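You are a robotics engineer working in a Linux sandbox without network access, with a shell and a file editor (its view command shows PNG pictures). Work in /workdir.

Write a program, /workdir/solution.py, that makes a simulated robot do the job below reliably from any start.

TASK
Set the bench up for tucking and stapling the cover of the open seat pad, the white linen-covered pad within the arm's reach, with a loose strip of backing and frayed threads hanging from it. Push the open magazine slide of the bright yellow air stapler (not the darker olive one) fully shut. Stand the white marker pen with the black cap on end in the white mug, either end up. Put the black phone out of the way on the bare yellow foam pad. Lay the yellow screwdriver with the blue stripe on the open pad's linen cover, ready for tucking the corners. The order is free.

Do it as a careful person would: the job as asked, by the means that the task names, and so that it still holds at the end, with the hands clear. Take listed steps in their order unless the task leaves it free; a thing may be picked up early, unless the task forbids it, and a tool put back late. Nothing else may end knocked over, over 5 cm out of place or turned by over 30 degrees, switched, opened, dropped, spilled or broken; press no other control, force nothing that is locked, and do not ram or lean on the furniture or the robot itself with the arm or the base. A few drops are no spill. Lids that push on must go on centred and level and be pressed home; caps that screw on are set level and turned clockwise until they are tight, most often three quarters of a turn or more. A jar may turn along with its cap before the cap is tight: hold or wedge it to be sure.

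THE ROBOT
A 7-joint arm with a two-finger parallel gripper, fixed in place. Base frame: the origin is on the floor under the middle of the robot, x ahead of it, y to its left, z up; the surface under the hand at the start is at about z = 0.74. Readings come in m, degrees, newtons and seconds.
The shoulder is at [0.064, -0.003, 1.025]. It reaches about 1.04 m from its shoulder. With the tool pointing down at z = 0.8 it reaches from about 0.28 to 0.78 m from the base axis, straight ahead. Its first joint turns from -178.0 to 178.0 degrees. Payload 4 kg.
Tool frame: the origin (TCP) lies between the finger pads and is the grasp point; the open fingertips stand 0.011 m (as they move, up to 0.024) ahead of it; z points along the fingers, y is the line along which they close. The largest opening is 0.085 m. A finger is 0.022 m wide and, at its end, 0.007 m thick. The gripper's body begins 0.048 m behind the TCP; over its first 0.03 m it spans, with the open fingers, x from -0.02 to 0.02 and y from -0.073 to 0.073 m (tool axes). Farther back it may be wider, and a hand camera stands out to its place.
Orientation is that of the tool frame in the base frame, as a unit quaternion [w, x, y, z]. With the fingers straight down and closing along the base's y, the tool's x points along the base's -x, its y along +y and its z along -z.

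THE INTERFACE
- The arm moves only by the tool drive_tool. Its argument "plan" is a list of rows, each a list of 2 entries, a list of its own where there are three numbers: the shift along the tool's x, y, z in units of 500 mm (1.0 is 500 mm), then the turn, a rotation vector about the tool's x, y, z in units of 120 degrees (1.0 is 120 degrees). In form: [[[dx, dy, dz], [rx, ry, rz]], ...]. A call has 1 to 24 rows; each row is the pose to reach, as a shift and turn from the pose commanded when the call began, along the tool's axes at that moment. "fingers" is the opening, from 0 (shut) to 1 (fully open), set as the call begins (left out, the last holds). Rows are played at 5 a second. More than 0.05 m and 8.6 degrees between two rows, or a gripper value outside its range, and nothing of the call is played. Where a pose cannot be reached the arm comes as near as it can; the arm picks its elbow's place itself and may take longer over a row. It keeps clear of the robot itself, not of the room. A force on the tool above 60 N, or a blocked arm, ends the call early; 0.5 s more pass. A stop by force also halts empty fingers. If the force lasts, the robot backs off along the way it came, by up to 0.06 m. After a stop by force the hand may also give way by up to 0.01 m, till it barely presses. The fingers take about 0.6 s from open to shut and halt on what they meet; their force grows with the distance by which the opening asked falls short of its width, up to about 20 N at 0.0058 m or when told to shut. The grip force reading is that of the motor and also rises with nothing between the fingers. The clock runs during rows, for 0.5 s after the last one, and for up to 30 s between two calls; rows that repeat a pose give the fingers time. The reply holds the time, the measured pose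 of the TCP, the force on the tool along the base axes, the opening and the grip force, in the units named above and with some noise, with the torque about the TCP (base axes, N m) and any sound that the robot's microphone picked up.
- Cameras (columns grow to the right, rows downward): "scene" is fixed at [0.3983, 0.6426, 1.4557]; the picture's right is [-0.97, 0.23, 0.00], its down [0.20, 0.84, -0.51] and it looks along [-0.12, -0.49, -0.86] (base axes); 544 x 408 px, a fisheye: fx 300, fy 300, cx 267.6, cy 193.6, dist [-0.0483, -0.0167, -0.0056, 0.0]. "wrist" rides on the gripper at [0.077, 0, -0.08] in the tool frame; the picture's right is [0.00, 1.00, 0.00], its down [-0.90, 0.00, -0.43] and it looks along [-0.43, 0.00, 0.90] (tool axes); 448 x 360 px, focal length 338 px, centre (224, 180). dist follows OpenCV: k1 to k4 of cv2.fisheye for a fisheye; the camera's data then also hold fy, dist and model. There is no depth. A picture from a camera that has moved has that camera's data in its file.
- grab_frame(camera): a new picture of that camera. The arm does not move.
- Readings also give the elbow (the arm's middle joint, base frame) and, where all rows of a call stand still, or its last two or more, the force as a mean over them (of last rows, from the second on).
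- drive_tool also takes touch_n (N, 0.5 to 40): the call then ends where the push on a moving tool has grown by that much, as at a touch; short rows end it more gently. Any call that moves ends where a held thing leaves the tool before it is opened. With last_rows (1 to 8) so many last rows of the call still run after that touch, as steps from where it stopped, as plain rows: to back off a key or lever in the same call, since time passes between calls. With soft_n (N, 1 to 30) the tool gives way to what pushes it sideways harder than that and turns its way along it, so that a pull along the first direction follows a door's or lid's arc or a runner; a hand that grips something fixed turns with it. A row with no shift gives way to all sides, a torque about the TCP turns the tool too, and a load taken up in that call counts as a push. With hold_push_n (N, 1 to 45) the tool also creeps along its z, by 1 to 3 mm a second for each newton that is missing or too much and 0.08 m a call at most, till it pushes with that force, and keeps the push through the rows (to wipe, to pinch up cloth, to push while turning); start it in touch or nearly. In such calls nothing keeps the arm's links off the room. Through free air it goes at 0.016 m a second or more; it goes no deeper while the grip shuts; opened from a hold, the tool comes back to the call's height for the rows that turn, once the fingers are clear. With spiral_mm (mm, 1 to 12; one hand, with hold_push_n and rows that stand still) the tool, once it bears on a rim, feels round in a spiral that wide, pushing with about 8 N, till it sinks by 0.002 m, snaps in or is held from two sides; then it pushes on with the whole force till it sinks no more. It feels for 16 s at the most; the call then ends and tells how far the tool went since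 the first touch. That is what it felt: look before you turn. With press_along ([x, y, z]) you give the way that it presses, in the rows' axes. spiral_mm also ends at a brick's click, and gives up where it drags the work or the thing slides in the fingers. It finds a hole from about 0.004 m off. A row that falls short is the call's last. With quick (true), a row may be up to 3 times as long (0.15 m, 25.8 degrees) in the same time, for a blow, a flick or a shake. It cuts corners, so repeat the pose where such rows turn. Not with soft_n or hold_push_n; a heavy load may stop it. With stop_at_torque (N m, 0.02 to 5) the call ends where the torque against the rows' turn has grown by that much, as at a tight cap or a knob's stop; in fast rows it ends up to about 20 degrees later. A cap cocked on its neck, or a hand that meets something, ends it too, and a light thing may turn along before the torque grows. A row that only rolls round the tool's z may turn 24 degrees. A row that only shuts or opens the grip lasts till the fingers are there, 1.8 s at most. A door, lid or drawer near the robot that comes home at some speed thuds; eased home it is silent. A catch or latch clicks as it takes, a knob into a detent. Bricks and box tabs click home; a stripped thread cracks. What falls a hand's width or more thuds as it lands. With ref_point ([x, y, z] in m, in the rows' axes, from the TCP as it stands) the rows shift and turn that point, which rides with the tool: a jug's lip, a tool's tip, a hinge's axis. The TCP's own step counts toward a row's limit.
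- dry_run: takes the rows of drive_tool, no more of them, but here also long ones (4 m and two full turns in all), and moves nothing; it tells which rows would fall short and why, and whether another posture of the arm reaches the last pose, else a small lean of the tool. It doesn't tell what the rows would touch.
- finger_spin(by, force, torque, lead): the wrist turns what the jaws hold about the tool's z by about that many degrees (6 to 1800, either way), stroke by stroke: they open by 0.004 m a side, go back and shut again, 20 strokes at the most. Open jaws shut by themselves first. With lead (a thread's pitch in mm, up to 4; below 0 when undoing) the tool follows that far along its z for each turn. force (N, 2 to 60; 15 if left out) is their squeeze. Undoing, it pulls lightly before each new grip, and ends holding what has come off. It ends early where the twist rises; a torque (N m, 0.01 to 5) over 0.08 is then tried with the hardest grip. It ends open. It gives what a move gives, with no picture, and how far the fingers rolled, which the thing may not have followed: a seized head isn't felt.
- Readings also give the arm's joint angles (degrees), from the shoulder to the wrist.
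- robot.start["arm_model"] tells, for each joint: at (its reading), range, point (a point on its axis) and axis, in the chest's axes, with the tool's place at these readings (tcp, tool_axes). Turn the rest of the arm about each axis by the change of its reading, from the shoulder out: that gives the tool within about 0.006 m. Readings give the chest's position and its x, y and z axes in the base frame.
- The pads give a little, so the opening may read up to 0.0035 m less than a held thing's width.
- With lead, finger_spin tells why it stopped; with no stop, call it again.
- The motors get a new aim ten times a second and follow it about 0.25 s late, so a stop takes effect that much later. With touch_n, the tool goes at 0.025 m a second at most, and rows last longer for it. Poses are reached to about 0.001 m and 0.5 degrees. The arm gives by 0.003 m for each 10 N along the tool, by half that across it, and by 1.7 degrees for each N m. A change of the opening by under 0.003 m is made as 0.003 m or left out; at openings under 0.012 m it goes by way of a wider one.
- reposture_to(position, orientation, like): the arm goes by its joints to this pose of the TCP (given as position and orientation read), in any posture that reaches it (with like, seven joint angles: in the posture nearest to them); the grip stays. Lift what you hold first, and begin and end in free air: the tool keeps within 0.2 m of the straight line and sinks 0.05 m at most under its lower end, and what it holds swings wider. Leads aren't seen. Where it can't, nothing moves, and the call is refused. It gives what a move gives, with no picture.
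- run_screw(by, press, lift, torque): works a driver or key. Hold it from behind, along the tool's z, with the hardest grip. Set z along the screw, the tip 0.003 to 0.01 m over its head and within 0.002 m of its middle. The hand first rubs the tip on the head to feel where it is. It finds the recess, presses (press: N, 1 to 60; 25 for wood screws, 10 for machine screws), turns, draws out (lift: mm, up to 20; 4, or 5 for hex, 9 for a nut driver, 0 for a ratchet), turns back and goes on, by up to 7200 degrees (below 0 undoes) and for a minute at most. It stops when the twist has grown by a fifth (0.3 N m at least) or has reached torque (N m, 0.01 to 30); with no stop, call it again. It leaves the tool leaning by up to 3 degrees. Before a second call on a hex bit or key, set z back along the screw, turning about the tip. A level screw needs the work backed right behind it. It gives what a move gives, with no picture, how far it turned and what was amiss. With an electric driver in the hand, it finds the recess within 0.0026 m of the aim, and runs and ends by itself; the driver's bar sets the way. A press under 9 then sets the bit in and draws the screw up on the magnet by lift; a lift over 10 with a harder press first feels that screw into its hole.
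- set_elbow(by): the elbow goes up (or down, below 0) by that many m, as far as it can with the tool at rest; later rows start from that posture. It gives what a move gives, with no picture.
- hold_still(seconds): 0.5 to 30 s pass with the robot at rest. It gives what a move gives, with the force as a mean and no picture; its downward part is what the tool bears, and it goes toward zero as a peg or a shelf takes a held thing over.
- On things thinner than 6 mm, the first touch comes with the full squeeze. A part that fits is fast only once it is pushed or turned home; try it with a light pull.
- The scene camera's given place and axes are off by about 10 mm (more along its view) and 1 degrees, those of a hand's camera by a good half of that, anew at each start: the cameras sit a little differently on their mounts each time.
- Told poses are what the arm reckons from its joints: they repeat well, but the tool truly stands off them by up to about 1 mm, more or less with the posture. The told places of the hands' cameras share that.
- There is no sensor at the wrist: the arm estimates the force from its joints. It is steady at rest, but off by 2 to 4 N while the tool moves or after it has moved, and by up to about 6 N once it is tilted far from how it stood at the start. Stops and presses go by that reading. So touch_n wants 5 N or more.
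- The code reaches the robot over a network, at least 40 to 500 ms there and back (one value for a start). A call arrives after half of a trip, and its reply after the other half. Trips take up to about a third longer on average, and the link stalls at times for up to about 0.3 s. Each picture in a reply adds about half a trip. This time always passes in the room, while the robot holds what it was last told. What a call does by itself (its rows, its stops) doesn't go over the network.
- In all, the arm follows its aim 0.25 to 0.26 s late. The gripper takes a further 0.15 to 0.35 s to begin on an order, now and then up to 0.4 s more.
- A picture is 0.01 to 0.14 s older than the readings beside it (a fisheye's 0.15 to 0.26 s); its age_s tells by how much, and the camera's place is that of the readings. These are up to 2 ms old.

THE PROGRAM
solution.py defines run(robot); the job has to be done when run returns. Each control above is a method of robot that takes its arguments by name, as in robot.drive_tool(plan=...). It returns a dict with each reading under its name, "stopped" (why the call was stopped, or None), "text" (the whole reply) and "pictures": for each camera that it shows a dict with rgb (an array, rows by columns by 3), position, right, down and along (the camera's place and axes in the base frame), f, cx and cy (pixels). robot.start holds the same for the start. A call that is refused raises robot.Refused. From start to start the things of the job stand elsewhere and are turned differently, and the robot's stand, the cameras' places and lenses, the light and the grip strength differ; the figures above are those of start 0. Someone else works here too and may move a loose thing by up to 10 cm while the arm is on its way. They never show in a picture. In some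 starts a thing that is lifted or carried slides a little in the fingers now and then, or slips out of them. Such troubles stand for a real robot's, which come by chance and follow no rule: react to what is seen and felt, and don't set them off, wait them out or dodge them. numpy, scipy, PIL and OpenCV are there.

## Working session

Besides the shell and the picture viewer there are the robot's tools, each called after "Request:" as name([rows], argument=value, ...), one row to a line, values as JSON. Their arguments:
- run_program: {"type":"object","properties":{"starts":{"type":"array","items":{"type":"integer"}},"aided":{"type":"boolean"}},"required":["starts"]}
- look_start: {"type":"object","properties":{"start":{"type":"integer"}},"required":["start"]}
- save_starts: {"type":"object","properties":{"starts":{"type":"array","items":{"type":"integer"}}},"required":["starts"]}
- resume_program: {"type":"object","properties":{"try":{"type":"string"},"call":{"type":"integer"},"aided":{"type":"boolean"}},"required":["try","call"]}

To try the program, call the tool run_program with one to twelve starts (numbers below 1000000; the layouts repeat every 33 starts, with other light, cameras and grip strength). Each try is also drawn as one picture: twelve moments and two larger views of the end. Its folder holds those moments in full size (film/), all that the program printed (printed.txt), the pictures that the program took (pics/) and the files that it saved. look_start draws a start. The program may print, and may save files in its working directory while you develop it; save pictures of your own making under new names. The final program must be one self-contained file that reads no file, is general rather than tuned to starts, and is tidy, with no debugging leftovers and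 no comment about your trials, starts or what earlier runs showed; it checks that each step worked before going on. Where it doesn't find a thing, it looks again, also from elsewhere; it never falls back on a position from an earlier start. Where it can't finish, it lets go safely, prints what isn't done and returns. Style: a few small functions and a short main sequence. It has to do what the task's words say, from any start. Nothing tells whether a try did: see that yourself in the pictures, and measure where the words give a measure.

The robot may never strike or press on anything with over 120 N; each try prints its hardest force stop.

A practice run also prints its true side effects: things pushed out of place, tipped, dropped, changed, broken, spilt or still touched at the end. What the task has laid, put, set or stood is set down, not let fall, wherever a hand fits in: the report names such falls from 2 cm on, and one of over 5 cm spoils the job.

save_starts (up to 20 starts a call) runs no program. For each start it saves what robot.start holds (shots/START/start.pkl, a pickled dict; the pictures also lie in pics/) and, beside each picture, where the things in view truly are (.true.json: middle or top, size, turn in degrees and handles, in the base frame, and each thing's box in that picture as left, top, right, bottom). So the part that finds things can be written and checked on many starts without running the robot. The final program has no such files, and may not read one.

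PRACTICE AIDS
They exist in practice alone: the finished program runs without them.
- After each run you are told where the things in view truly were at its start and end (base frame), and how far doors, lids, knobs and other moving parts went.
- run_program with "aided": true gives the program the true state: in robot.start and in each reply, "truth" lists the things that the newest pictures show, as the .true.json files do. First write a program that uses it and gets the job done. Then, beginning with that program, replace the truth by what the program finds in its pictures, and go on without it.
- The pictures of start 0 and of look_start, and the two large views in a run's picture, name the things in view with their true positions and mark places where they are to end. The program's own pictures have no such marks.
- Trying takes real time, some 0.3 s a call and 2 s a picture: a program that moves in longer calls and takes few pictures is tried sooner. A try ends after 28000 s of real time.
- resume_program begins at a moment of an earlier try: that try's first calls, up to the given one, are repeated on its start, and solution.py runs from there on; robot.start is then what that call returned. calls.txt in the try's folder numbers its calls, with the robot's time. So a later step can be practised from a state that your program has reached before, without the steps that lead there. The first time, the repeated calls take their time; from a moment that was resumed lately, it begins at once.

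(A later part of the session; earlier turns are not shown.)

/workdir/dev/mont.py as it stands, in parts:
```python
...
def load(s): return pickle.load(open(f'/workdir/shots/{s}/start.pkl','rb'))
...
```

View /workdir/viz/m_scene_0.png

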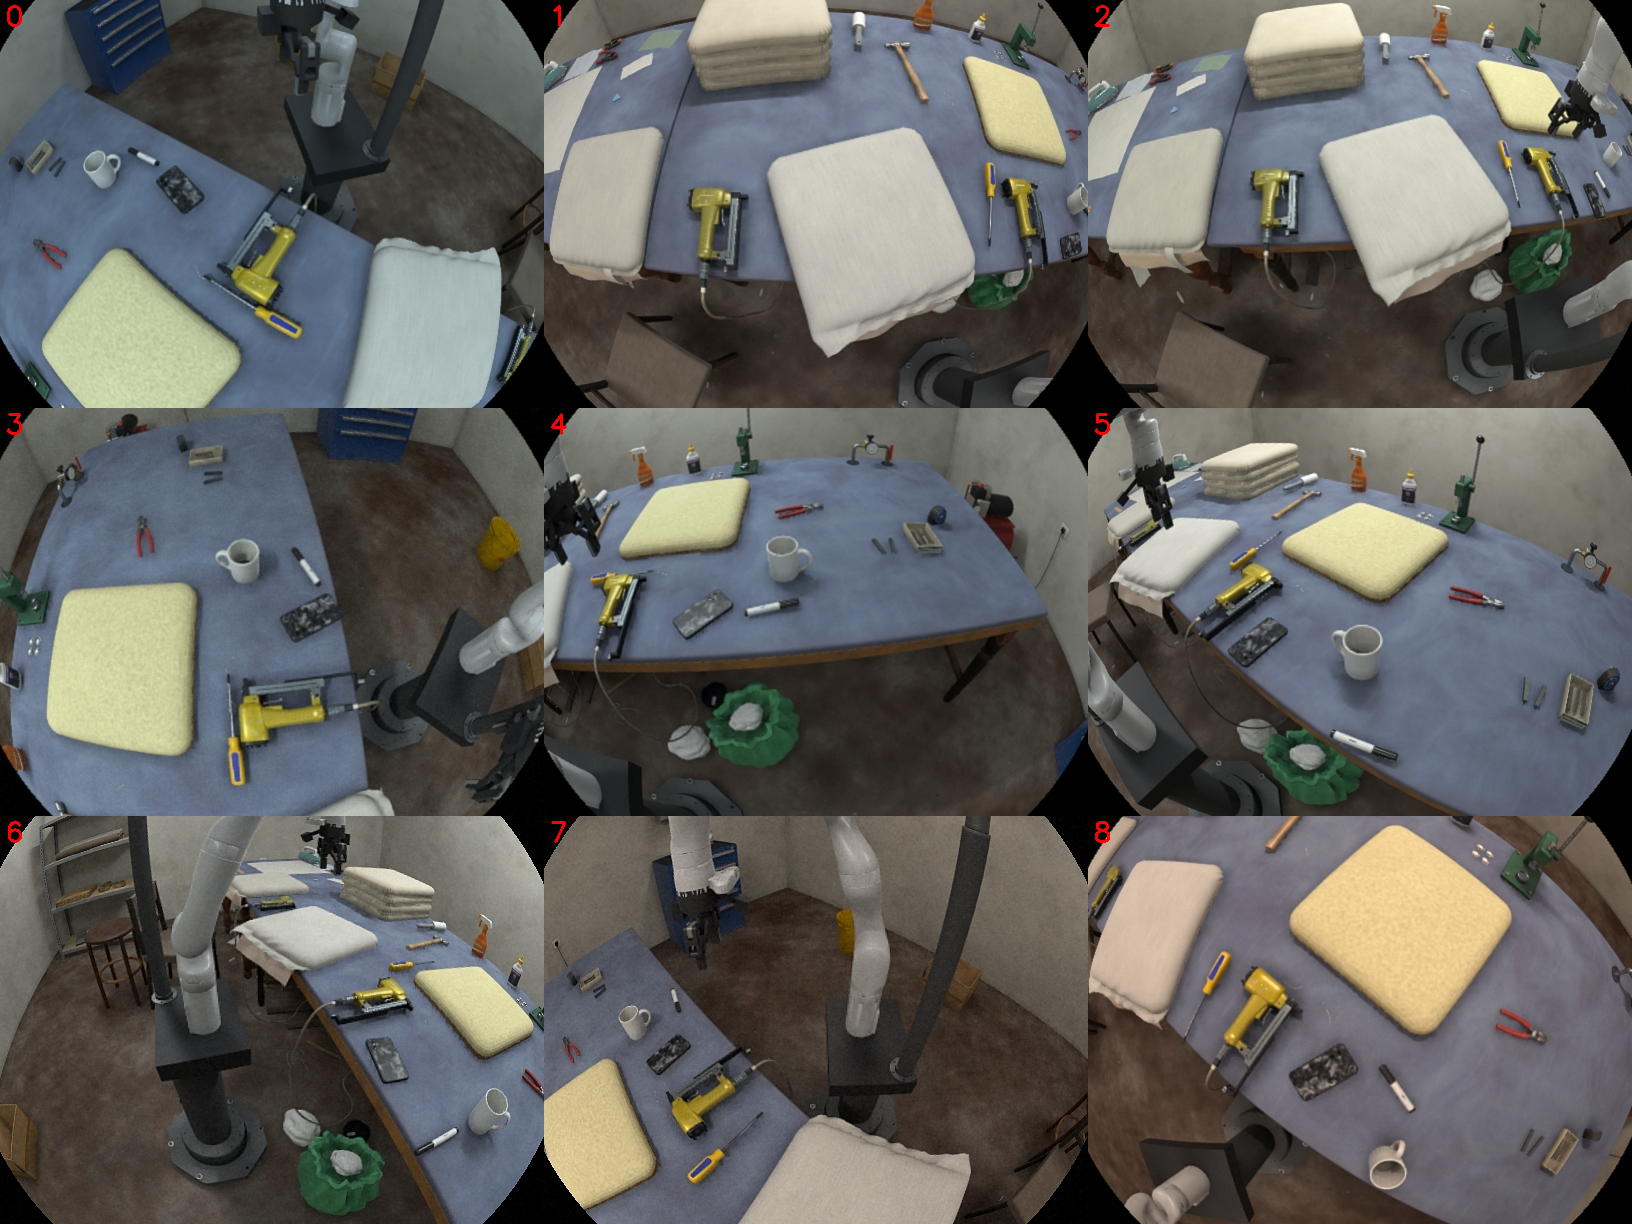

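View /workdir/viz/m_wrist_0.png

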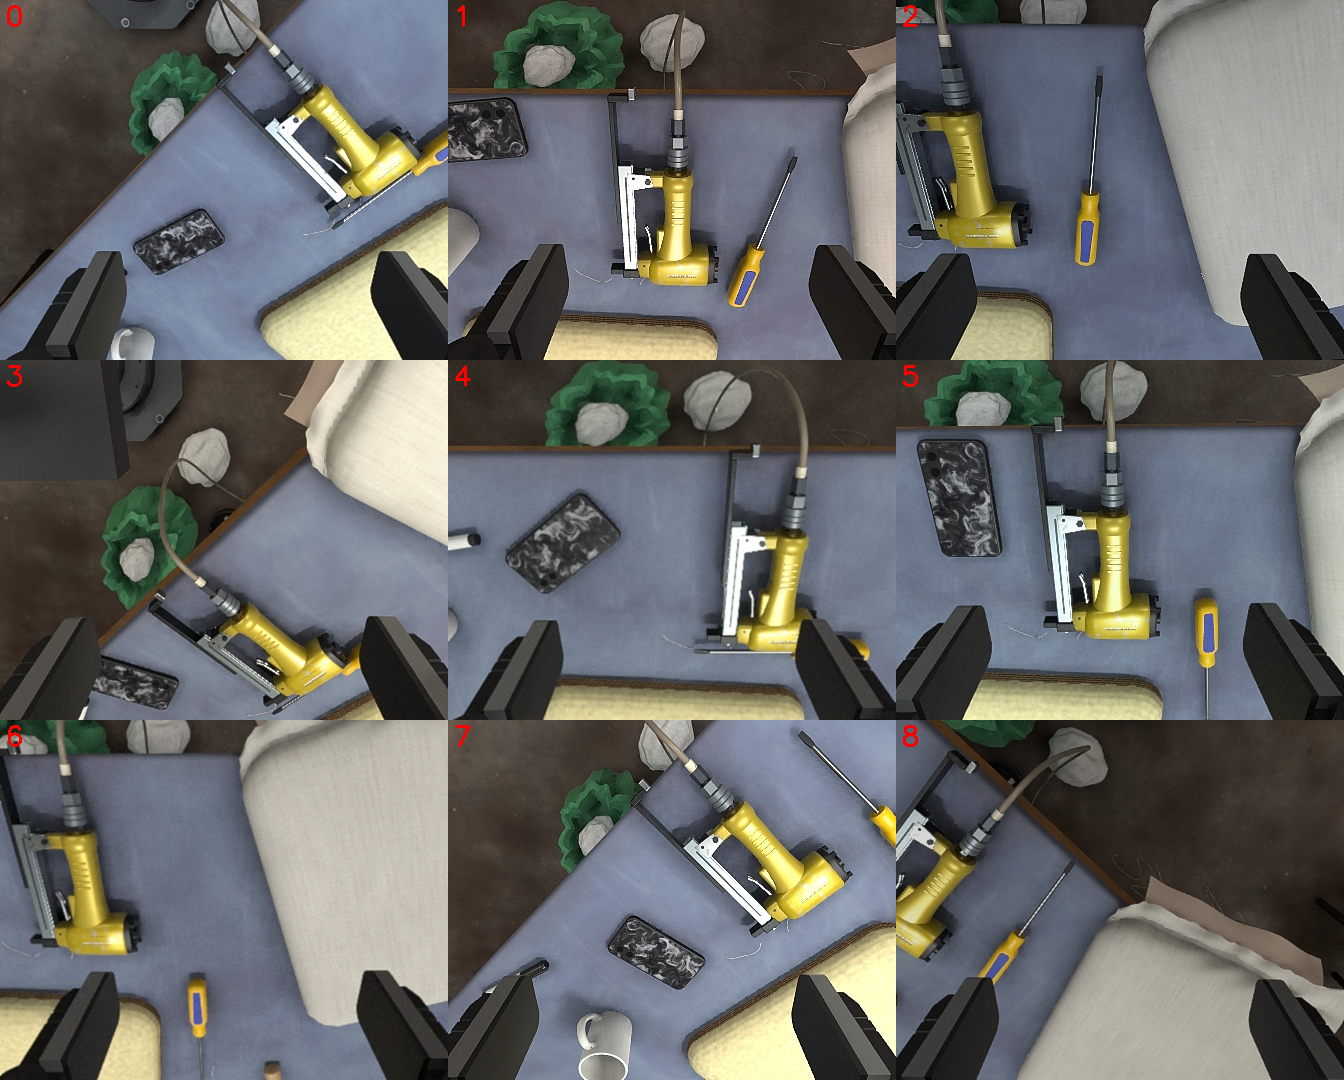

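View /workdir/viz/m_scene_9.png

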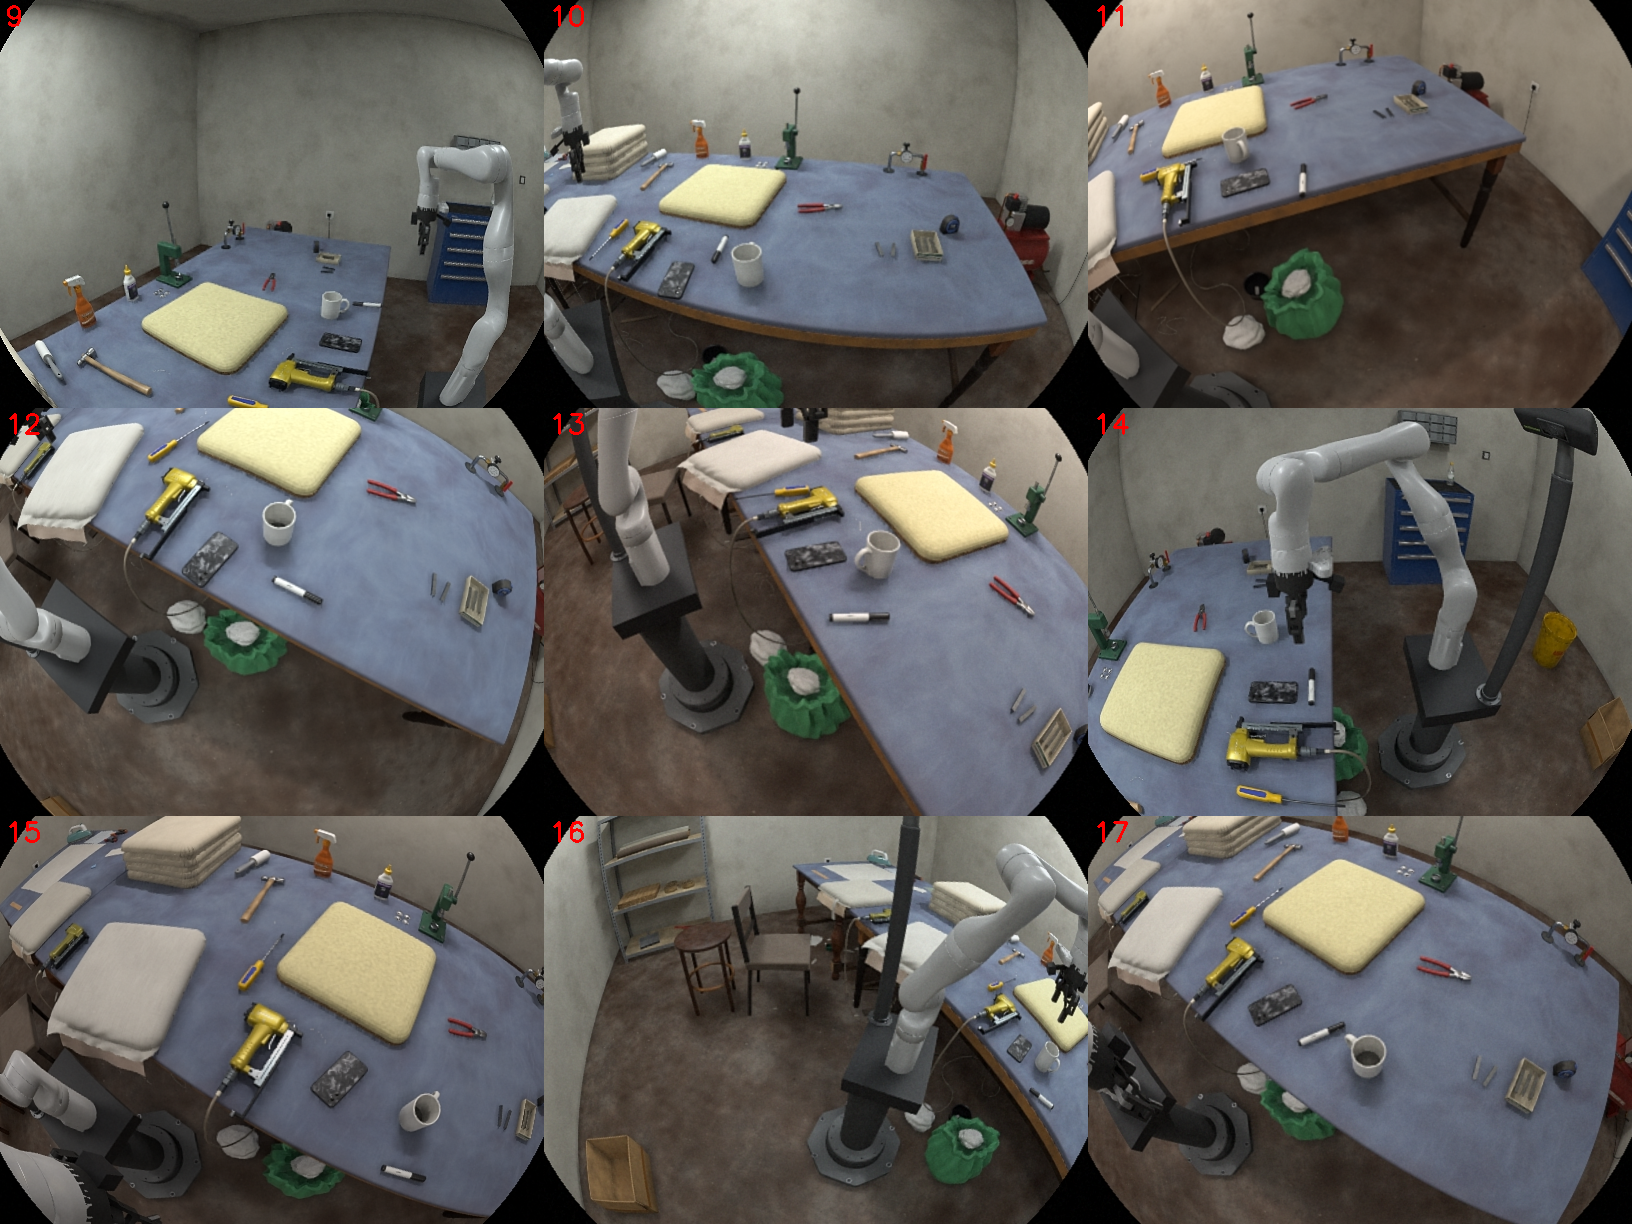

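View /workdir/viz/m_scene_18.png

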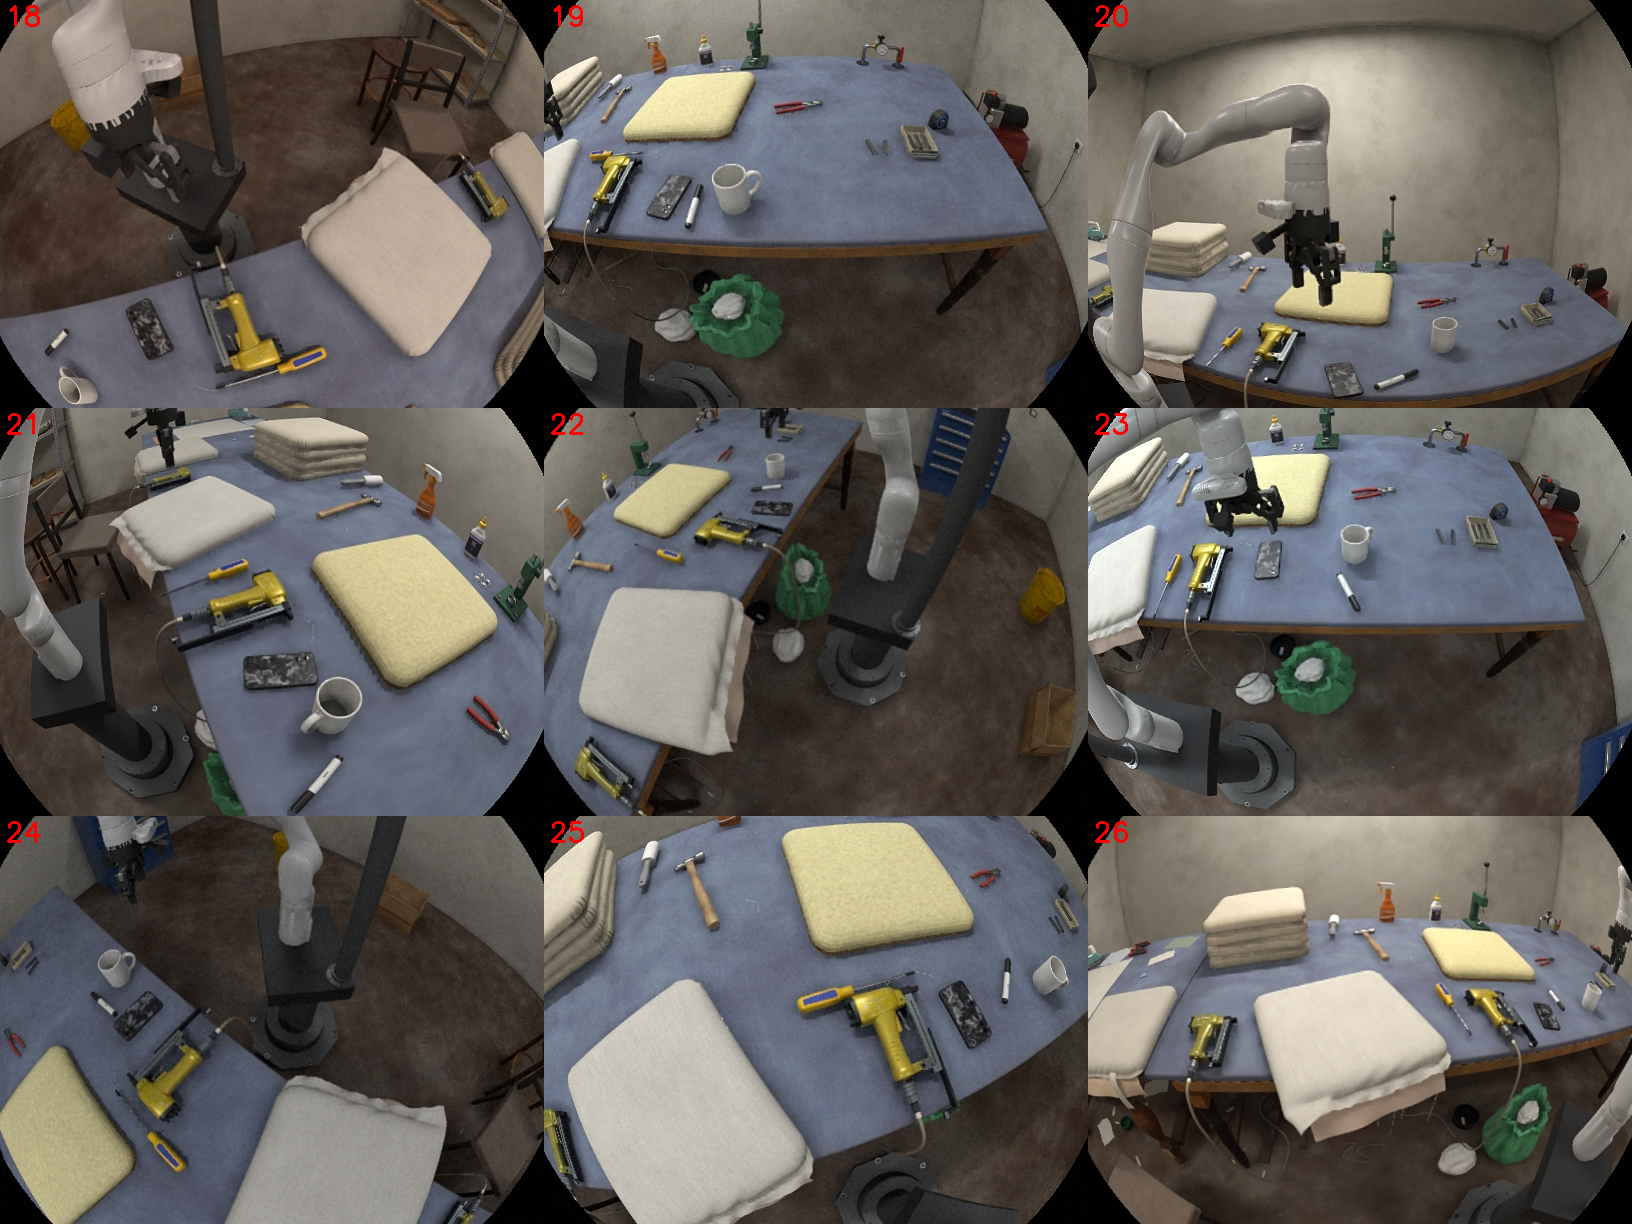

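```bash
cd /workdir; cat > dev/truth.py <<'E'
import json,pickle,numpy as np
def truth(s):
    T={}
    for c in ['scene','wrist']:
        for t in json.load(open(f'/workdir/shots/{s}/pics/000_{c}.true.json'))['things']: T[t['name']]=t
    return T
E
python3 - <<'E'
import sys; sys.path.insert(0,'dev')
from truth import *
names=set()
for s in range(33):
    d=pickle.load(open(f'shots/{s}/start.pkl','rb'))
    T=truth(s); names|=set(T)
    def f(n):
        t=T.get(n)
        if not t: return '      -           '
        c=t.get('centre',t.get('top'))
        return '%5.2f %5.2f %4s r%.2f'%(c[0],c[1],int(t.get('yaw',0)),np.hypot(*c[:2]))
    sl=T.get('yellow air stapler magazine slide',{})
    print('%2d'%s,'|'.join(f(n) for n in ['yellow air stapler','blue-striped screwdriver','mobile phone','marker pen','mug','foam of the bare seat pad','linen cover']),sl.get('now'),np.round(d['position'],2))
print(names)
E
```

```text
 0  0.36  0.41  -45 r0.55| 0.42  0.53  -45 r0.67| 0.55  0.17 -149 r0.58| 0.66  0.02  -40 r0.66| 0.78  0.07 -166 r0.78| 0.76  0.62  -49 r0.99|-0.02  0.75    0 r0.75 0.08 [0.27 0.26 1.15]
 1  0.65 -0.01  -90 r0.65| 0.68  0.14  167 r0.69| 0.52 -0.27    5 r0.58| 0.62 -0.48   53 r0.78| 0.69 -0.34  -28 r0.77| 1.08 -0.15  -94 r1.09| 0.62  0.50    0 r0.79 0.08 [0.46 0.01 1.09]
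 2  0.54 -0.06  -90 r0.55| 0.56  0.11  174 r0.57| 0.43 -0.29  -89 r0.52| 0.50 -0.39 -169 r0.63| 0.64 -0.57  -56 r0.85| 0.98 -0.20  -94 r1.00| 0.52  0.45    0 r0.68 0.08 [0.44 0.14 1.08]
 3       -           | 0.49  0.53  -45 r0.72| 0.52  0.19  -23 r0.55| 0.62  0.08  -23 r0.62| 0.75  0.20   30 r0.78| 0.83  0.62  -49 r1.04| 0.05  0.75    0 r0.76 0.08 [0.12 0.36 1.09]
 4  0.59 -0.01  -90 r0.60| 0.72  0.03  -90 r0.72| 0.54 -0.29 -141 r0.62| 0.54 -0.46  -81 r0.71| 0.66 -0.52 -104 r0.84| 1.03 -0.15  -94 r1.04| 0.57  0.50    0 r0.76 0.08 [ 0.43 -0.14  1.07]
 5  0.55  0.14  -90 r0.56| 0.74  0.30    6 r0.80| 0.46 -0.03   89 r0.46| 0.39 -0.39  -78 r0.55| 0.55 -0.26   94 r0.61| 0.98  0.00  -94 r0.98| 0.52  0.65    0 r0.83 0.08 [0.4  0.17 1.07]
 6  0.59 -0.06  -90 r0.60| 0.90  0.11    0 r0.91| 0.49 -0.28  -11 r0.56| 0.48 -0.54  178 r0.72| 0.64 -0.58  -66 r0.86| 1.03 -0.20  -94 r1.05| 0.57  0.45    0 r0.72 0.08 [0.49 0.16 1.12]
 7  0.50  0.27  -45 r0.57| 0.42  0.41 -128 r0.59| 0.67  0.13  145 r0.68| 0.72 -0.11  121 r0.72| 0.81  0.03 -150 r0.81| 0.91  0.48  -49 r1.02| 0.12  0.61    0 r0.62 0.08 [0.42 0.15 1.13]
 8       -           | 0.56 -0.15  143 r0.58| 0.34 -0.43 -158 r0.55| 0.28 -0.59   26 r0.66| 0.12 -0.55  -36 r0.56| 0.69 -0.69 -139 r0.98| 0.82  0.09    0 r0.83 0.08 [0.38 0.   1.13]
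 9       -           | 0.59  0.16 -172 r0.61| 0.50 -0.23  -91 r0.55| 0.44 -0.52    8 r0.68| 0.57 -0.41 -169 r0.70| 0.98 -0.15  -94 r0.99| 0.52  0.50    0 r0.72 0.08 [ 0.27 -0.37  1.1 ]
10  0.36  0.41  -45 r0.55| 0.22  0.52 -133 r0.56| 0.43  0.19  145 r0.47| 0.60  0.26 -130 r0.65| 0.64  0.10   51 r0.65| 0.76  0.62  -49 r0.99|-0.02  0.75    0 r0.75 0.08 [0.22 0.41 1.06]
11  0.57  0.27  -45 r0.63| 0.63  0.39  -45 r0.74| 0.69  0.06   47 r0.69| 0.77 -0.10   30 r0.78| 0.79  0.15 -113 r0.80| 0.98  0.48  -49 r1.09| 0.19  0.61    0 r0.64 0.08 [0.3  0.32 1.11]
12       -           | 0.79  0.15  -16 r0.80| 0.45 -0.21   81 r0.50| 0.48 -0.45  -88 r0.66| 0.62 -0.33    2 r0.70| 0.98 -0.15  -94 r0.99| 0.52  0.50    0 r0.72 0.08 [0.44 0.29 1.1 ]
13       -           | 0.48  0.18  165 r0.51| 0.48 -0.15   80 r0.50| 0.48 -0.37  -25 r0.60| 0.59 -0.26  180 r0.64| 0.98 -0.10  -94 r0.99| 0.52  0.55    0 r0.75 0.08 [ 0.41 -0.22  1.12]
14  0.59  0.29  -90 r0.66| 0.53  0.45  174 r0.70| 0.60  0.10  -90 r0.61| 0.48  0.08  -89 r0.49| 0.67 -0.14   15 r0.69| 1.03  0.15  -94 r1.04| 0.57  0.80    0 r0.98 0.08 [0.48 0.15 1.05]
15       -           | 0.76 -0.16    1 r0.78| 0.53 -0.53   73 r0.75| 0.37 -0.80  -84 r0.88| 0.54 -0.76  -22 r0.93| 0.93 -0.45  -94 r1.03| 0.47  0.20    0 r0.51 0.08 [ 0.09 -0.36  1.11]
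16       -           | 0.48  0.68   47 r0.83| 0.53  0.25  148 r0.59| 0.63  0.02  156 r0.63| 0.66  0.18  -47 r0.68| 0.83  0.62  -49 r1.04| 0.05  0.75    0 r0.76 0.08 [0.46 0.03 1.1 ]
17       -           | 0.86  0.14   -3 r0.88| 0.59 -0.22   66 r0.63| 0.60 -0.39  -30 r0.72| 0.60 -0.52   80 r0.80| 1.03 -0.15  -94 r1.04| 0.57  0.50    0 r0.76 0.08 [ 0.25 -0.36  1.13]
18  0.36  0.41  -45 r0.55| 0.42  0.53  -45 r0.67| 0.47  0.22  146 r0.52| 0.69 -0.02  -16 r0.69| 0.74  0.12 -115 r0.75| 0.76  0.62  -49 r0.99|-0.02  0.75    0 r0.75 0.08 [0.26 0.27 1.14]
19  0.59  0.09  -90 r0.60| 0.74  0.16  -92 r0.75| 0.56 -0.13   78 r0.57| 0.52 -0.22    0 r0.56| 0.54 -0.34  -65 r0.64| 1.03 -0.05  -94 r1.03| 0.57  0.60    0 r0.82 0.08 [0.45 0.08 1.05]
20       -           | 0.33  0.33 -136 r0.47| 0.58  0.03  -24 r0.58| 0.69 -0.07  -13 r0.69| 0.93 -0.05   40 r0.93| 0.91  0.48  -49 r1.02| 0.12  0.61    0 r0.62 0.08 [ 0.46 -0.06  1.1 ]
21  0.55 -0.01  -90 r0.55| 0.47  0.13 -175 r0.49| 0.55 -0.20 -110 r0.59| 0.51 -0.45 -154 r0.68| 0.58 -0.34 -169 r0.67| 0.98 -0.15  -94 r0.99| 0.52  0.50    0 r0.72 0.08 [0.46 0.27 1.07]
22  0.59  0.04  -90 r0.60| 0.83  0.21    0 r0.85| 0.52 -0.15  104 r0.54| 0.60 -0.26   30 r0.66| 0.62 -0.40  -83 r0.74| 1.03 -0.10  -94 r1.03| 0.57  0.55    0 r0.79 0.08 [ 0.48 -0.14  1.09]
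23       -           | 0.54  0.15  177 r0.56| 0.64 -0.22   95 r0.68| 0.52 -0.48 -155 r0.71| 0.67 -0.51  -48 r0.85| 1.03 -0.15  -94 r1.04| 0.57  0.50    0 r0.76 0.08 [ 0.45 -0.3   1.07]
24       -           | 0.50  0.56  -49 r0.75| 0.54  0.24  -45 r0.59| 0.66  0.19  -39 r0.69| 0.60  0.09 -157 r0.61| 0.83  0.62  -49 r1.04| 0.05  0.75    0 r0.76 0.08 [0.45 0.08 1.06]
25       -           | 0.49  0.53  -45 r0.72| 0.56  0.28  143 r0.62| 0.71  0.19    4 r0.73| 0.78  0.04  -84 r0.78| 0.83  0.62  -49 r1.04| 0.05  0.75    0 r0.76 0.08 [0.47 0.18 1.15]
26       -           | 0.61 -0.28  138 r0.67| 0.30 -0.49 -152 r0.58| 0.27 -0.64  128 r0.70| 0.10 -0.76  -71 r0.77| 0.69 -0.76 -139 r1.03| 0.82  0.02    0 r0.82 0.08 [ 0.13 -0.46  1.05]
27  0.50  0.27  -45 r0.57| 0.53  0.55   57 r0.76| 0.65  0.10  142 r0.66| 0.84 -0.13 -165 r0.85| 0.82  0.07   80 r0.83| 0.91  0.48  -49 r1.02| 0.12  0.61    0 r0.62 0.08 [0.42 0.18 1.09]
28       -           | 0.64  0.32 -174 r0.72| 0.55 -0.01  -90 r0.55| 0.49 -0.32  107 r0.58| 0.54 -0.14 -140 r0.55| 1.03  0.05  -94 r1.03| 0.57  0.70    0 r0.90 0.08 [ 0.43 -0.07  1.1 ]
29  0.59  0.09  -90 r0.60| 0.74  0.25   -1 r0.78| 0.50 -0.14  -93 r0.52| 0.66 -0.27  153 r0.71| 0.65 -0.43   94 r0.78| 1.03 -0.05  -94 r1.03| 0.57  0.60    0 r0.82 0.08 [ 0.46 -0.05  1.05]
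30  0.59  0.19  -90 r0.62| 0.71  0.34 -173 r0.78| 0.58 -0.01   95 r0.58| 0.51 -0.24 -100 r0.57| 0.60 -0.33  -77 r0.69| 1.03  0.05  -94 r1.03| 0.57  0.70    0 r0.90 0.08 [0.43 0.16 1.1 ]
31  0.36  0.41  -45 r0.55| 0.34  0.62   48 r0.71| 0.43  0.21  147 r0.48| 0.60  0.00 -135 r0.60| 0.65  0.21  126 r0.69| 0.76  0.62  -49 r0.99|-0.02  0.75    0 r0.75 0.08 [0.27 0.37 1.05]
32       -           | 0.55  0.52   48 r0.76| 0.57  0.05   45 r0.57| 0.73 -0.07  -54 r0.74| 0.74  0.07 -132 r0.74| 0.91  0.48  -49 r1.02| 0.12  0.61    0 r0.62 0.08 [ 0.46 -0.14  1.06]
{'backing strip', 'blue-striped screwdriver', 'mobile phone', 'mug', 'marker pen', 'loose thread', 'linen cover', 'foam of the bare seat pad', 'yellow air stapler magazine slide', 'yellow air stapler hose coupler', 'yellow air stapler trigger', 'yellow air stapler'}
```

```bash
cd /workdir; cat > dev/base.py <<'E'
import numpy as np, cv2, pickle, time
from scipy.spatial.transform import Rotation as Rot

def pose_of(r):
    w,x,y,z=r['orientation']
    return np.array(r['position'],float), Rot.from_quat([x,y,z,w]).as_matrix()
def quat(R):
    x,y,z,w=Rot.from_matrix(R).as_quat(); return [float(w),float(x),float(y),float(z)]
def tool_R(az,tilt=0.0,flip=False):
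    """tool leaning so that fingers point toward azimuth az; camera on the far/top side unless flip"""
    R=Rot.from_euler('z',az,degrees=True).as_matrix()@Rot.from_euler('y',-tilt,degrees=True).as_matrix()@np.diag([1.,-1,-1])
    return R@np.diag([-1.,-1,1]) if flip else R
class Kin:
    def __init__(s,start):
        m=start['arm_model']; C=np.array(start['chest axes']).T; c=np.array(start['chest position'])
        s.at=np.radians(m['at']); s.lo,s.hi=np.radians(m['range']).T
        s.pt=np.array(m['point'])@C.T+c; s.ax=np.array(m['axis'])@C.T; s.ax/=np.linalg.norm(s.ax,axis=1)[:,None]
        s.p0,s.R0=pose_of(start)
    def fk(s,q):
        R=np.eye(3); t=np.zeros(3); P=[];A=[]
        for p,a,d in zip(s.pt,s.ax,q-s.at):
            P.append(R@p+t); A.append(R@a)
            Q=cv2.Rodrigues(a*d)[0]
            t=t+R@(p-Q@p); R=R@Q
        return R@s.p0+t,R@s.R0,np.array(P),np.array(A)
    def ik(s,p,R,q0,margin=np.radians(4)):
        q=q0.copy()
        for i in range(80):
            tp,tR,P,A=s.fk(q)
            e=np.r_[p-tp,0.3*cv2.Rodrigues(R@tR.T)[0].ravel()]
            if np.linalg.norm(e)<3e-4: return q
            J=np.r_[np.cross(A,tp-P).T,0.3*A.T]
            dq=J.T@np.linalg.solve(J@J.T+1e-4*np.eye(6),e)
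            q=np.clip(q+dq*min(1,0.4/np.abs(dq).max()),s.lo+margin,s.hi-margin)
        return None
class Arm:
    def __init__(s,robot):
        s.r=robot; s.last=robot.start; s.p,s.R=pose_of(s.last); s.kin=Kin(robot.start) if 'arm_model' in robot.start else None
    def note(s,r,tag=''):
        s.last=r
        print(tag,'t=%.1f'%r['clock'],r['position'],'F',r['contact_force'],'w',r['gripper_width'],r['finger_force'],r['joint angles'],r['stopped'],list(r.get('pictures',{})))
        return r
    def line(s,p,R=None,step=0.04,turn=7,fingers=None,hold=0,**kw):
        R=s.R if R is None else R; p=np.array(p,float)
        while True:
            d=s.R.T@(p-s.p); w=Rot.from_matrix(s.R.T@R).as_rotvec(degrees=True)
            n=max(1,int(np.ceil(max(np.linalg.norm(d)/step,np.linalg.norm(w)/turn))))
            m=min(n,24-hold)
            rows=[[list(d*k/n/0.5),list(w*k/n/120)] for k in range(1,m+1)]
            rows+=[rows[-1]]*hold
            if fingers is not None: kw['fingers']=fingers
            r=s.note(s.r.drive_tool(plan=rows,**kw),'line')
            if r['stopped']: s.p,s.R=pose_of(r); return r
            s.p=s.p+s.R@d*m/n; s.R=s.R@Rot.from_rotvec(w*m/n,degrees=True).as_matrix()
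            if m==n: return r
    def seed(s,p,R):
        az=np.arctan2(p[1],p[0]-0.06); best=None
        for j7 in (-2,0,2):
            q=s.kin.ik(p,R,np.array([az,0.5,0,1.3,0,1.2,j7]))
            if q is not None:
                c=abs(q[2])+abs(q[4])*.5+abs(q[6])*.2
                if best is None or c<best[0]: best=(c,q)
        return None if best is None else best[1]
    def jump(s,p,R):
        p=np.array(p,float); q=s.seed(p,R)
        print('want',None if q is None else np.degrees(q).round(0))
        kw={} if q is None else {'like':[float(v) for v in np.degrees(q)]}
        r=s.note(s.r.reposture_to(position=[float(v) for v in p],orientation=quat(R),**kw),'jump')
        s.p,s.R=p,R
        return r
    def shot(s):
        r=s.r.grab_frame(camera='wrist'); return r
E
cat dev/base.py > solution.py; cat >> solution.py <<'E'
def run(robot):
    a=Arm(robot)
    print(robot.start.keys())
    t=time.time()
    r=a.line([0.46,-0.05,0.95]); print(r['text'],time.time()-t)
    r=a.shot(); print(r['text'],r.keys(),time.time()-t)
    r=a.line([0.50,-0.06,0.86]); a.shot()
    a.line([0.50,-0.06,1.0])
    print(robot.dry_run(plan=[[[0,0,0.2],[0,0,0]],[[-1.2,0,0.2],[0,0,0]]]))
    r=a.jump([0.55,-0.06,0.95],tool_R(0,0)); print(r['text']); a.shot()
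    a.line([0.50,-0.10,0.84],tool_R(60,60)); a.shot()
    robot.grab_frame(camera='scene')
    a.line([0.52,-0.27,0.95],tool_R(0,25)); a.shot()
    a.line([0.52,-0.27,0.85],tool_R(0,25)); a.shot()
    a.line([0.62,-0.42,0.95],tool_R(-35,25)); a.shot()
    for az in (-45,0,45):
        a.jump([0.06+0.5*np.cos(np.radians(az)),0.5*np.sin(np.radians(az)),1.25],tool_R(az,45)); a.shot()
    print(time.time()-t)
E
```

```text
(no output)
```

Request:
run_program(starts=[1], aided=true)

```text
start 1: the program ran to its end; ended at 31 s after 23 calls; force stops 0; side effects: none; picture: runs/004_start1/film.png
truly, at the start (base frame, m): yellow air stapler magazine slide middle [0.538, -0.068, 0.762], slid to 0.08 (shut 0.0, open 0.11); mobile phone middle [0.518, -0.27, 0.745], turned 5.0 degrees; foam of the bare seat pad top [1.08, -0.15, 0.796], turned -94.0 degrees; marker pen middle [0.62, -0.478, 0.749], turned 53.0 degrees; mug middle [0.688, -0.336, 0.787], turned -28.0 degrees; blue-striped screwdriver middle [0.675, 0.137, 0.755], turned 167.0 degrees; linen cover middle [0.617, 0.499, 0.778], its own corners [[0.29, 0.614, 0.743], [0.478, 0.223, 0.751], [0.898, 0.367, 0.742], [0.767, 0.77, 0.742]], 83% lying open; yellow air stapler hose coupler middle [0.519, 0.01, 0.762], turned -90.0 degrees; yellow air stapler trigger middle [0.673, -0.03, 0.762], turned to -0.0 degrees (shut 0.0, open 14.0); yellow air stapler middle [0.645, -0.008, 0.762], turned -90.0 degrees
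truly, at the end (base frame, m): yellow air stapler magazine slide middle [0.538, -0.068, 0.762], slid to 0.08 (shut 0.0, open 0.11); mobile phone middle [0.518, -0.27, 0.745], turned 5.0 degrees; foam of the bare seat pad top [1.08, -0.15, 0.796], turned -94.0 degrees; marker pen middle [0.62, -0.478, 0.749], turned 53.0 degrees; mug middle [0.688, -0.336, 0.787], turned -28.0 degrees; blue-striped screwdriver middle [0.675, 0.137, 0.755], turned 167.0 degrees; linen cover middle [0.617, 0.499, 0.778], its own corners [[0.29, 0.614, 0.743], [0.478, 0.223, 0.751], [0.898, 0.367, 0.742], [0.767, 0.77, 0.742]], 83% lying open
truly, parts that move: yellow air stapler magazine slide slides from 0 (shut) to 110 (open) mm: 80 at the start, 80 to 80 on the way, 80 at the end; yellow air stapler trigger turns from 0 (shut) to 14 (open) degrees: -0 at the start, -0 to -0 on the way, -0 at the end
ame': 'blue-striped screwdriver', 'centre': [0.675, 0.137, 0.755], 'size': [0.264, 0.03, 0.03], 'yaw': 167.0, 'tilt': 0, 'foot_top_z': [0.74, 0.77]}, {'name': 'linen cover', 'centre': [0.617, 0.499, 0.778], 'corners': [[0.903, 0.369, 0.749], [0.772, 0.771, 0.749], [0.288, 0.614, 0.751], [0.455, 0.233, 0.753]], 'top_z': 0.798, 'own_corners': [[0.29, 0.614, 0.743], [0.478, 0.223, 0.751], [0.898, 0.367, 0.742], [0.767, 0.77, 0.742]], 'lies_open': 0.83}, {'name': 'yellow air stapler hose coupler', 'centre': [0.519, 0.01, 0.762], 'size': [0.027, 0.027, 0.074], 'yaw': -90.0, 'tilt': 90, 'foot_top_z': [0.748, 0.775]}, {'name': 'yellow air stapler trigger', 'centre': [0.673, -0.03, 0.762], 'moves': 'turns', 'axis': [0.0, 0.0, -1.0], 'pivot': [0.694, -0.026, 0.762], 'now': -0.0, 'shut_open': [0.0, 14.0]}, {'name': 'yellow air stapler', 'centre': [0.645, -0.008, 0.762], 'size': [0.163, 0.044,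 0.215], 'yaw': -90.0, 'tilt': 90, 'foot_top_z': [0.74, 0.784]}], 'pictures': {}}
want [-8. 30. -2. 85.  1. 65.  6.]
jump t=12.6 [0.5501, -0.0605, 0.9498] F [-1.0, -2.2, 1.5] w 0.0851 0.0 [-9.2, 29.9, -3.1, 84.7, 1.5, 65.6, 5.9] None []
clock: 12.6
position: [0.5501, -0.0605, 0.9498]
orientation: [-0.002, 1.0, 0.0, -0.002]
contact_force: [-1.0, -2.2, 1.5]
wrist_torque: [0.28, 0.06, 0.1]
gripper_width: 0.0851
finger_force: 0.0
joint angles: [-9.2, 29.9, -3.1, 84.7, 1.5, 65.6, 5.9]
elbow: [0.266, -0.039, 1.3901]
chest position: [-0.0001, -0.0001, 1.0249]
chest axes: [[1.0, 0.0, 0.0], [0.0, 1.0, 0.0], [0.0, 0.0, 1.0]]
line t=15.7 [0.4999, -0.0998, 0.8401] F [2.8, -3.6, 1.4] w 0.0851 0.0 [-82.4, 72.4, -60.0, 104.3, -3.2, 39.3, 106.3] None []
line t=18.6 [0.5202, -0.2699, 0.9504] F [0.3, -1.6, 1.3] w 0.0851 0.0 [-56.5, 25.8, -24.0, 100.5, -7.4, 35.7, 41.7] None []
line t=19.9 [0.5199, -0.2693, 0.8496] F [-1.0, -1.8, 2.2] w 0.0851 0.0 [-55.4, 35.8, -23.1, 107.6, -6.2, 19.2, 44.2] None []
line t=22.0 [0.6197, -0.4199, 0.9499] F [-0.5, -1.5, 1.6] w 0.0851 0.0 [-35.1, 40.7, 4.5, 70.4, -5.9, 43.9, 6.0] None []
want [-45.  -4.   1.  90.  -0.  49.   0.]
jump t=24.9 [0.4136, -0.3534, 1.2502] F [-0.8, -2.0, 2.2] w 0.0851 0.1 [-39.3, -4.5, 5.3, 90.0, 0.9, 49.6, -0.5] None []
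want [ 0. -4.  1. 90. -0. 49.  0.]
jump t=27.8 [0.5601, 0.0001, 1.2503] F [0.5, -3.7, 3.3] w 0.0851 0.1 [-3.5, -4.2, -3.2, 89.6, -0.2, 49.8, 0.1] None []
want [45. -4.  1. 90. -0. 49.  0.]
jump t=30.8 [0.413, 0.3537, 1.2499] F [2.4, -3.4, 2.1] w 0.0851 0.1 [43.7, -4.4, -1.2, 90.0, 0.0, 49.4, 0.3] None []
16.26168704032898
```

```bash
cd /workdir; ls -R runs/004_start1 | head -70; cut -c1-330 runs/004_start1/printed.txt | head -90; cat runs/004_start1/calls.txt | cut -c1-200 | head -30
```

```text
runs/004_start1:
calls.txt
film
film.png
pics
printed.txt
solution.py

runs/004_start1/film:
00_0s.png
01_0s.png
02_13s.png
03_13s.png
04_16s.png
05_16s.png
06_22s.png
07_22s.png
08_28s.png
09_28s.png
10_31s.png
11_31s.png

runs/004_start1/pics:
000_scene.json
000_scene.png
000_wrist.json
000_wrist.png
002_wrist.json
002_wrist.png
004_wrist.json
004_wrist.png
009_wrist.json
009_wrist.png
011_wrist.json
011_wrist.png
012_scene.json
012_scene.png
014_wrist.json
014_wrist.png
016_wrist.json
016_wrist.png
019_wrist.json
019_wrist.png
021_wrist.json
021_wrist.png
024_wrist.json
024_wrist.png
026_wrist.json
026_wrist.png
dict_keys(['stopped', 'text', 'clock', 'position', 'orientation', 'contact_force', 'wrist_torque', 'gripper_width', 'finger_force', 'joint angles', 'elbow', 'chest position', 'chest axes', 'truth', 'pictures', 'arm_model'])
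line t=1.4 [0.4599, -0.0498, 0.9492] F [-0.7, -0.9, 3.7] w 0.0851 0.1 [-49.3, 33.0, -63.9, 101.2, 32.0, 66.6, 155.6] None []
clock: 1.4
position: [0.4599, -0.0498, 0.9492]
orientation: [-0.001, 0.0, 1.0, 0.001]
contact_force: [-0.7, -0.9, 3.7]
wrist_torque: [0.18, -0.01, 0.1]
gripper_width: 0.0851
finger_force: 0.1
joint angles: [-49.3, 33.0, -63.9, 101.2, 32.0, 66.6, 155.6]
elbow: [0.199, -0.1759, 1.381]
joints allow a turn about the tool's z of: [360.0, -60.0]
chest position: [-0.0001, -0.0001, 1.0249]
chest axes: [[1.0, 0.0, 0.0], [0.0, 1.0, 0.0], [0.0, 0.0, 1.0]] 0.5591974258422852
taken dict_keys(['stopped', 'text', 'taken', 'truth', 'pictures']) 0.9533970355987549
line t=2.6 [0.4996, -0.0595, 0.8594] F [2.3, -0.6, 2.1] w 0.0851 0.2 [-41.6, 43.7, -54.7, 101.2, 41.5, 58.0, 150.7] None []
line t=4.1 [0.5002, -0.06, 1.0004] F [0.8, 1.6, 0.7] w 0.0851 0.0 [-46.1, 33.8, -63.1, 88.2, 30.7, 76.9, 159.9] None []
{'stopped': None, 'text': 'would fall short: row 2 (row 2: joint 7 at its end (1 is at the shoulder); short by 0.339 m and 0.0 degrees; no clear posture reaches the last pose from here)', 'would fall short': 'row 2 (row 2: joint 7 at its end (1 is at the shoulder); short by 0.339 m and 0.0 degrees; no clear posture reaches the l
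want [-8. 30. -2. 85.  1. 65.  6.]
jump t=12.6 [0.5501, -0.0605, 0.9498] F [-1.0, -2.2, 1.5] w 0.0851 0.0 [-9.2, 29.9, -3.1, 84.7, 1.5, 65.6, 5.9] None []
clock: 12.6
position: [0.5501, -0.0605, 0.9498]
orientation: [-0.002, 1.0, 0.0, -0.002]
contact_force: [-1.0, -2.2, 1.5]
wrist_torque: [0.28, 0.06, 0.1]
gripper_width: 0.0851
finger_force: 0.0
joint angles: [-9.2, 29.9, -3.1, 84.7, 1.5, 65.6, 5.9]
elbow: [0.266, -0.039, 1.3901]
chest position: [-0.0001, -0.0001, 1.0249]
chest axes: [[1.0, 0.0, 0.0], [0.0, 1.0, 0.0], [0.0, 0.0, 1.0]]
line t=15.7 [0.4999, -0.0998, 0.8401] F [2.8, -3.6, 1.4] w 0.0851 0.0 [-82.4, 72.4, -60.0, 104.3, -3.2, 39.3, 106.3] None []
line t=18.6 [0.5202, -0.2699, 0.9504] F [0.3, -1.6, 1.3] w 0.0851 0.0 [-56.5, 25.8, -24.0, 100.5, -7.4, 35.7, 41.7] None []
line t=19.9 [0.5199, -0.2693, 0.8496] F [-1.0, -1.8, 2.2] w 0.0851 0.0 [-55.4, 35.8, -23.1, 107.6, -6.2, 19.2, 44.2] None []
line t=22.0 [0.6197, -0.4199, 0.9499] F [-0.5, -1.5, 1.6] w 0.0851 0.0 [-35.1, 40.7, 4.5, 70.4, -5.9, 43.9, 6.0] None []
want [-45.  -4.   1.  90.  -0.  49.   0.]
jump t=24.9 [0.4136, -0.3534, 1.2502] F [-0.8, -2.0, 2.2] w 0.0851 0.1 [-39.3, -4.5, 5.3, 90.0, 0.9, 49.6, -0.5] None []
want [ 0. -4.  1. 90. -0. 49.  0.]
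jump t=27.8 [0.5601, 0.0001, 1.2503] F [0.5, -3.7, 3.3] w 0.0851 0.1 [-3.5, -4.2, -3.2, 89.6, -0.2, 49.8, 0.1] None []
want [45. -4.  1. 90. -0. 49.  0.]
jump t=30.8 [0.413, 0.3537, 1.2499] F [2.4, -3.4, 2.1] w 0.0851 0.1 [43.7, -4.4, -1.2, 90.0, 0.0, 49.4, 0.3] None []
16.26168704032898
1 1.4 s drive_tool
2 1.4 s grab_frame
3 2.6 s drive_tool
4 2.7 s grab_frame
5 4.1 s drive_tool
6 4.2 s dry_run
7 12.6 s reposture_to
8 12.7 s grab_frame
9 15.7 s drive_tool
10 15.7 s grab_frame
11 15.8 s grab_frame
12 18.6 s drive_tool
13 18.7 s grab_frame
14 19.9 s drive_tool
15 20.1 s grab_frame
16 22.0 s drive_tool
17 22.1 s grab_frame
18 24.9 s reposture_to
19 24.9 s grab_frame
20 27.8 s reposture_to
21 27.9 s grab_frame
22 30.8 s reposture_to
23 30.9 s grab_frame
```

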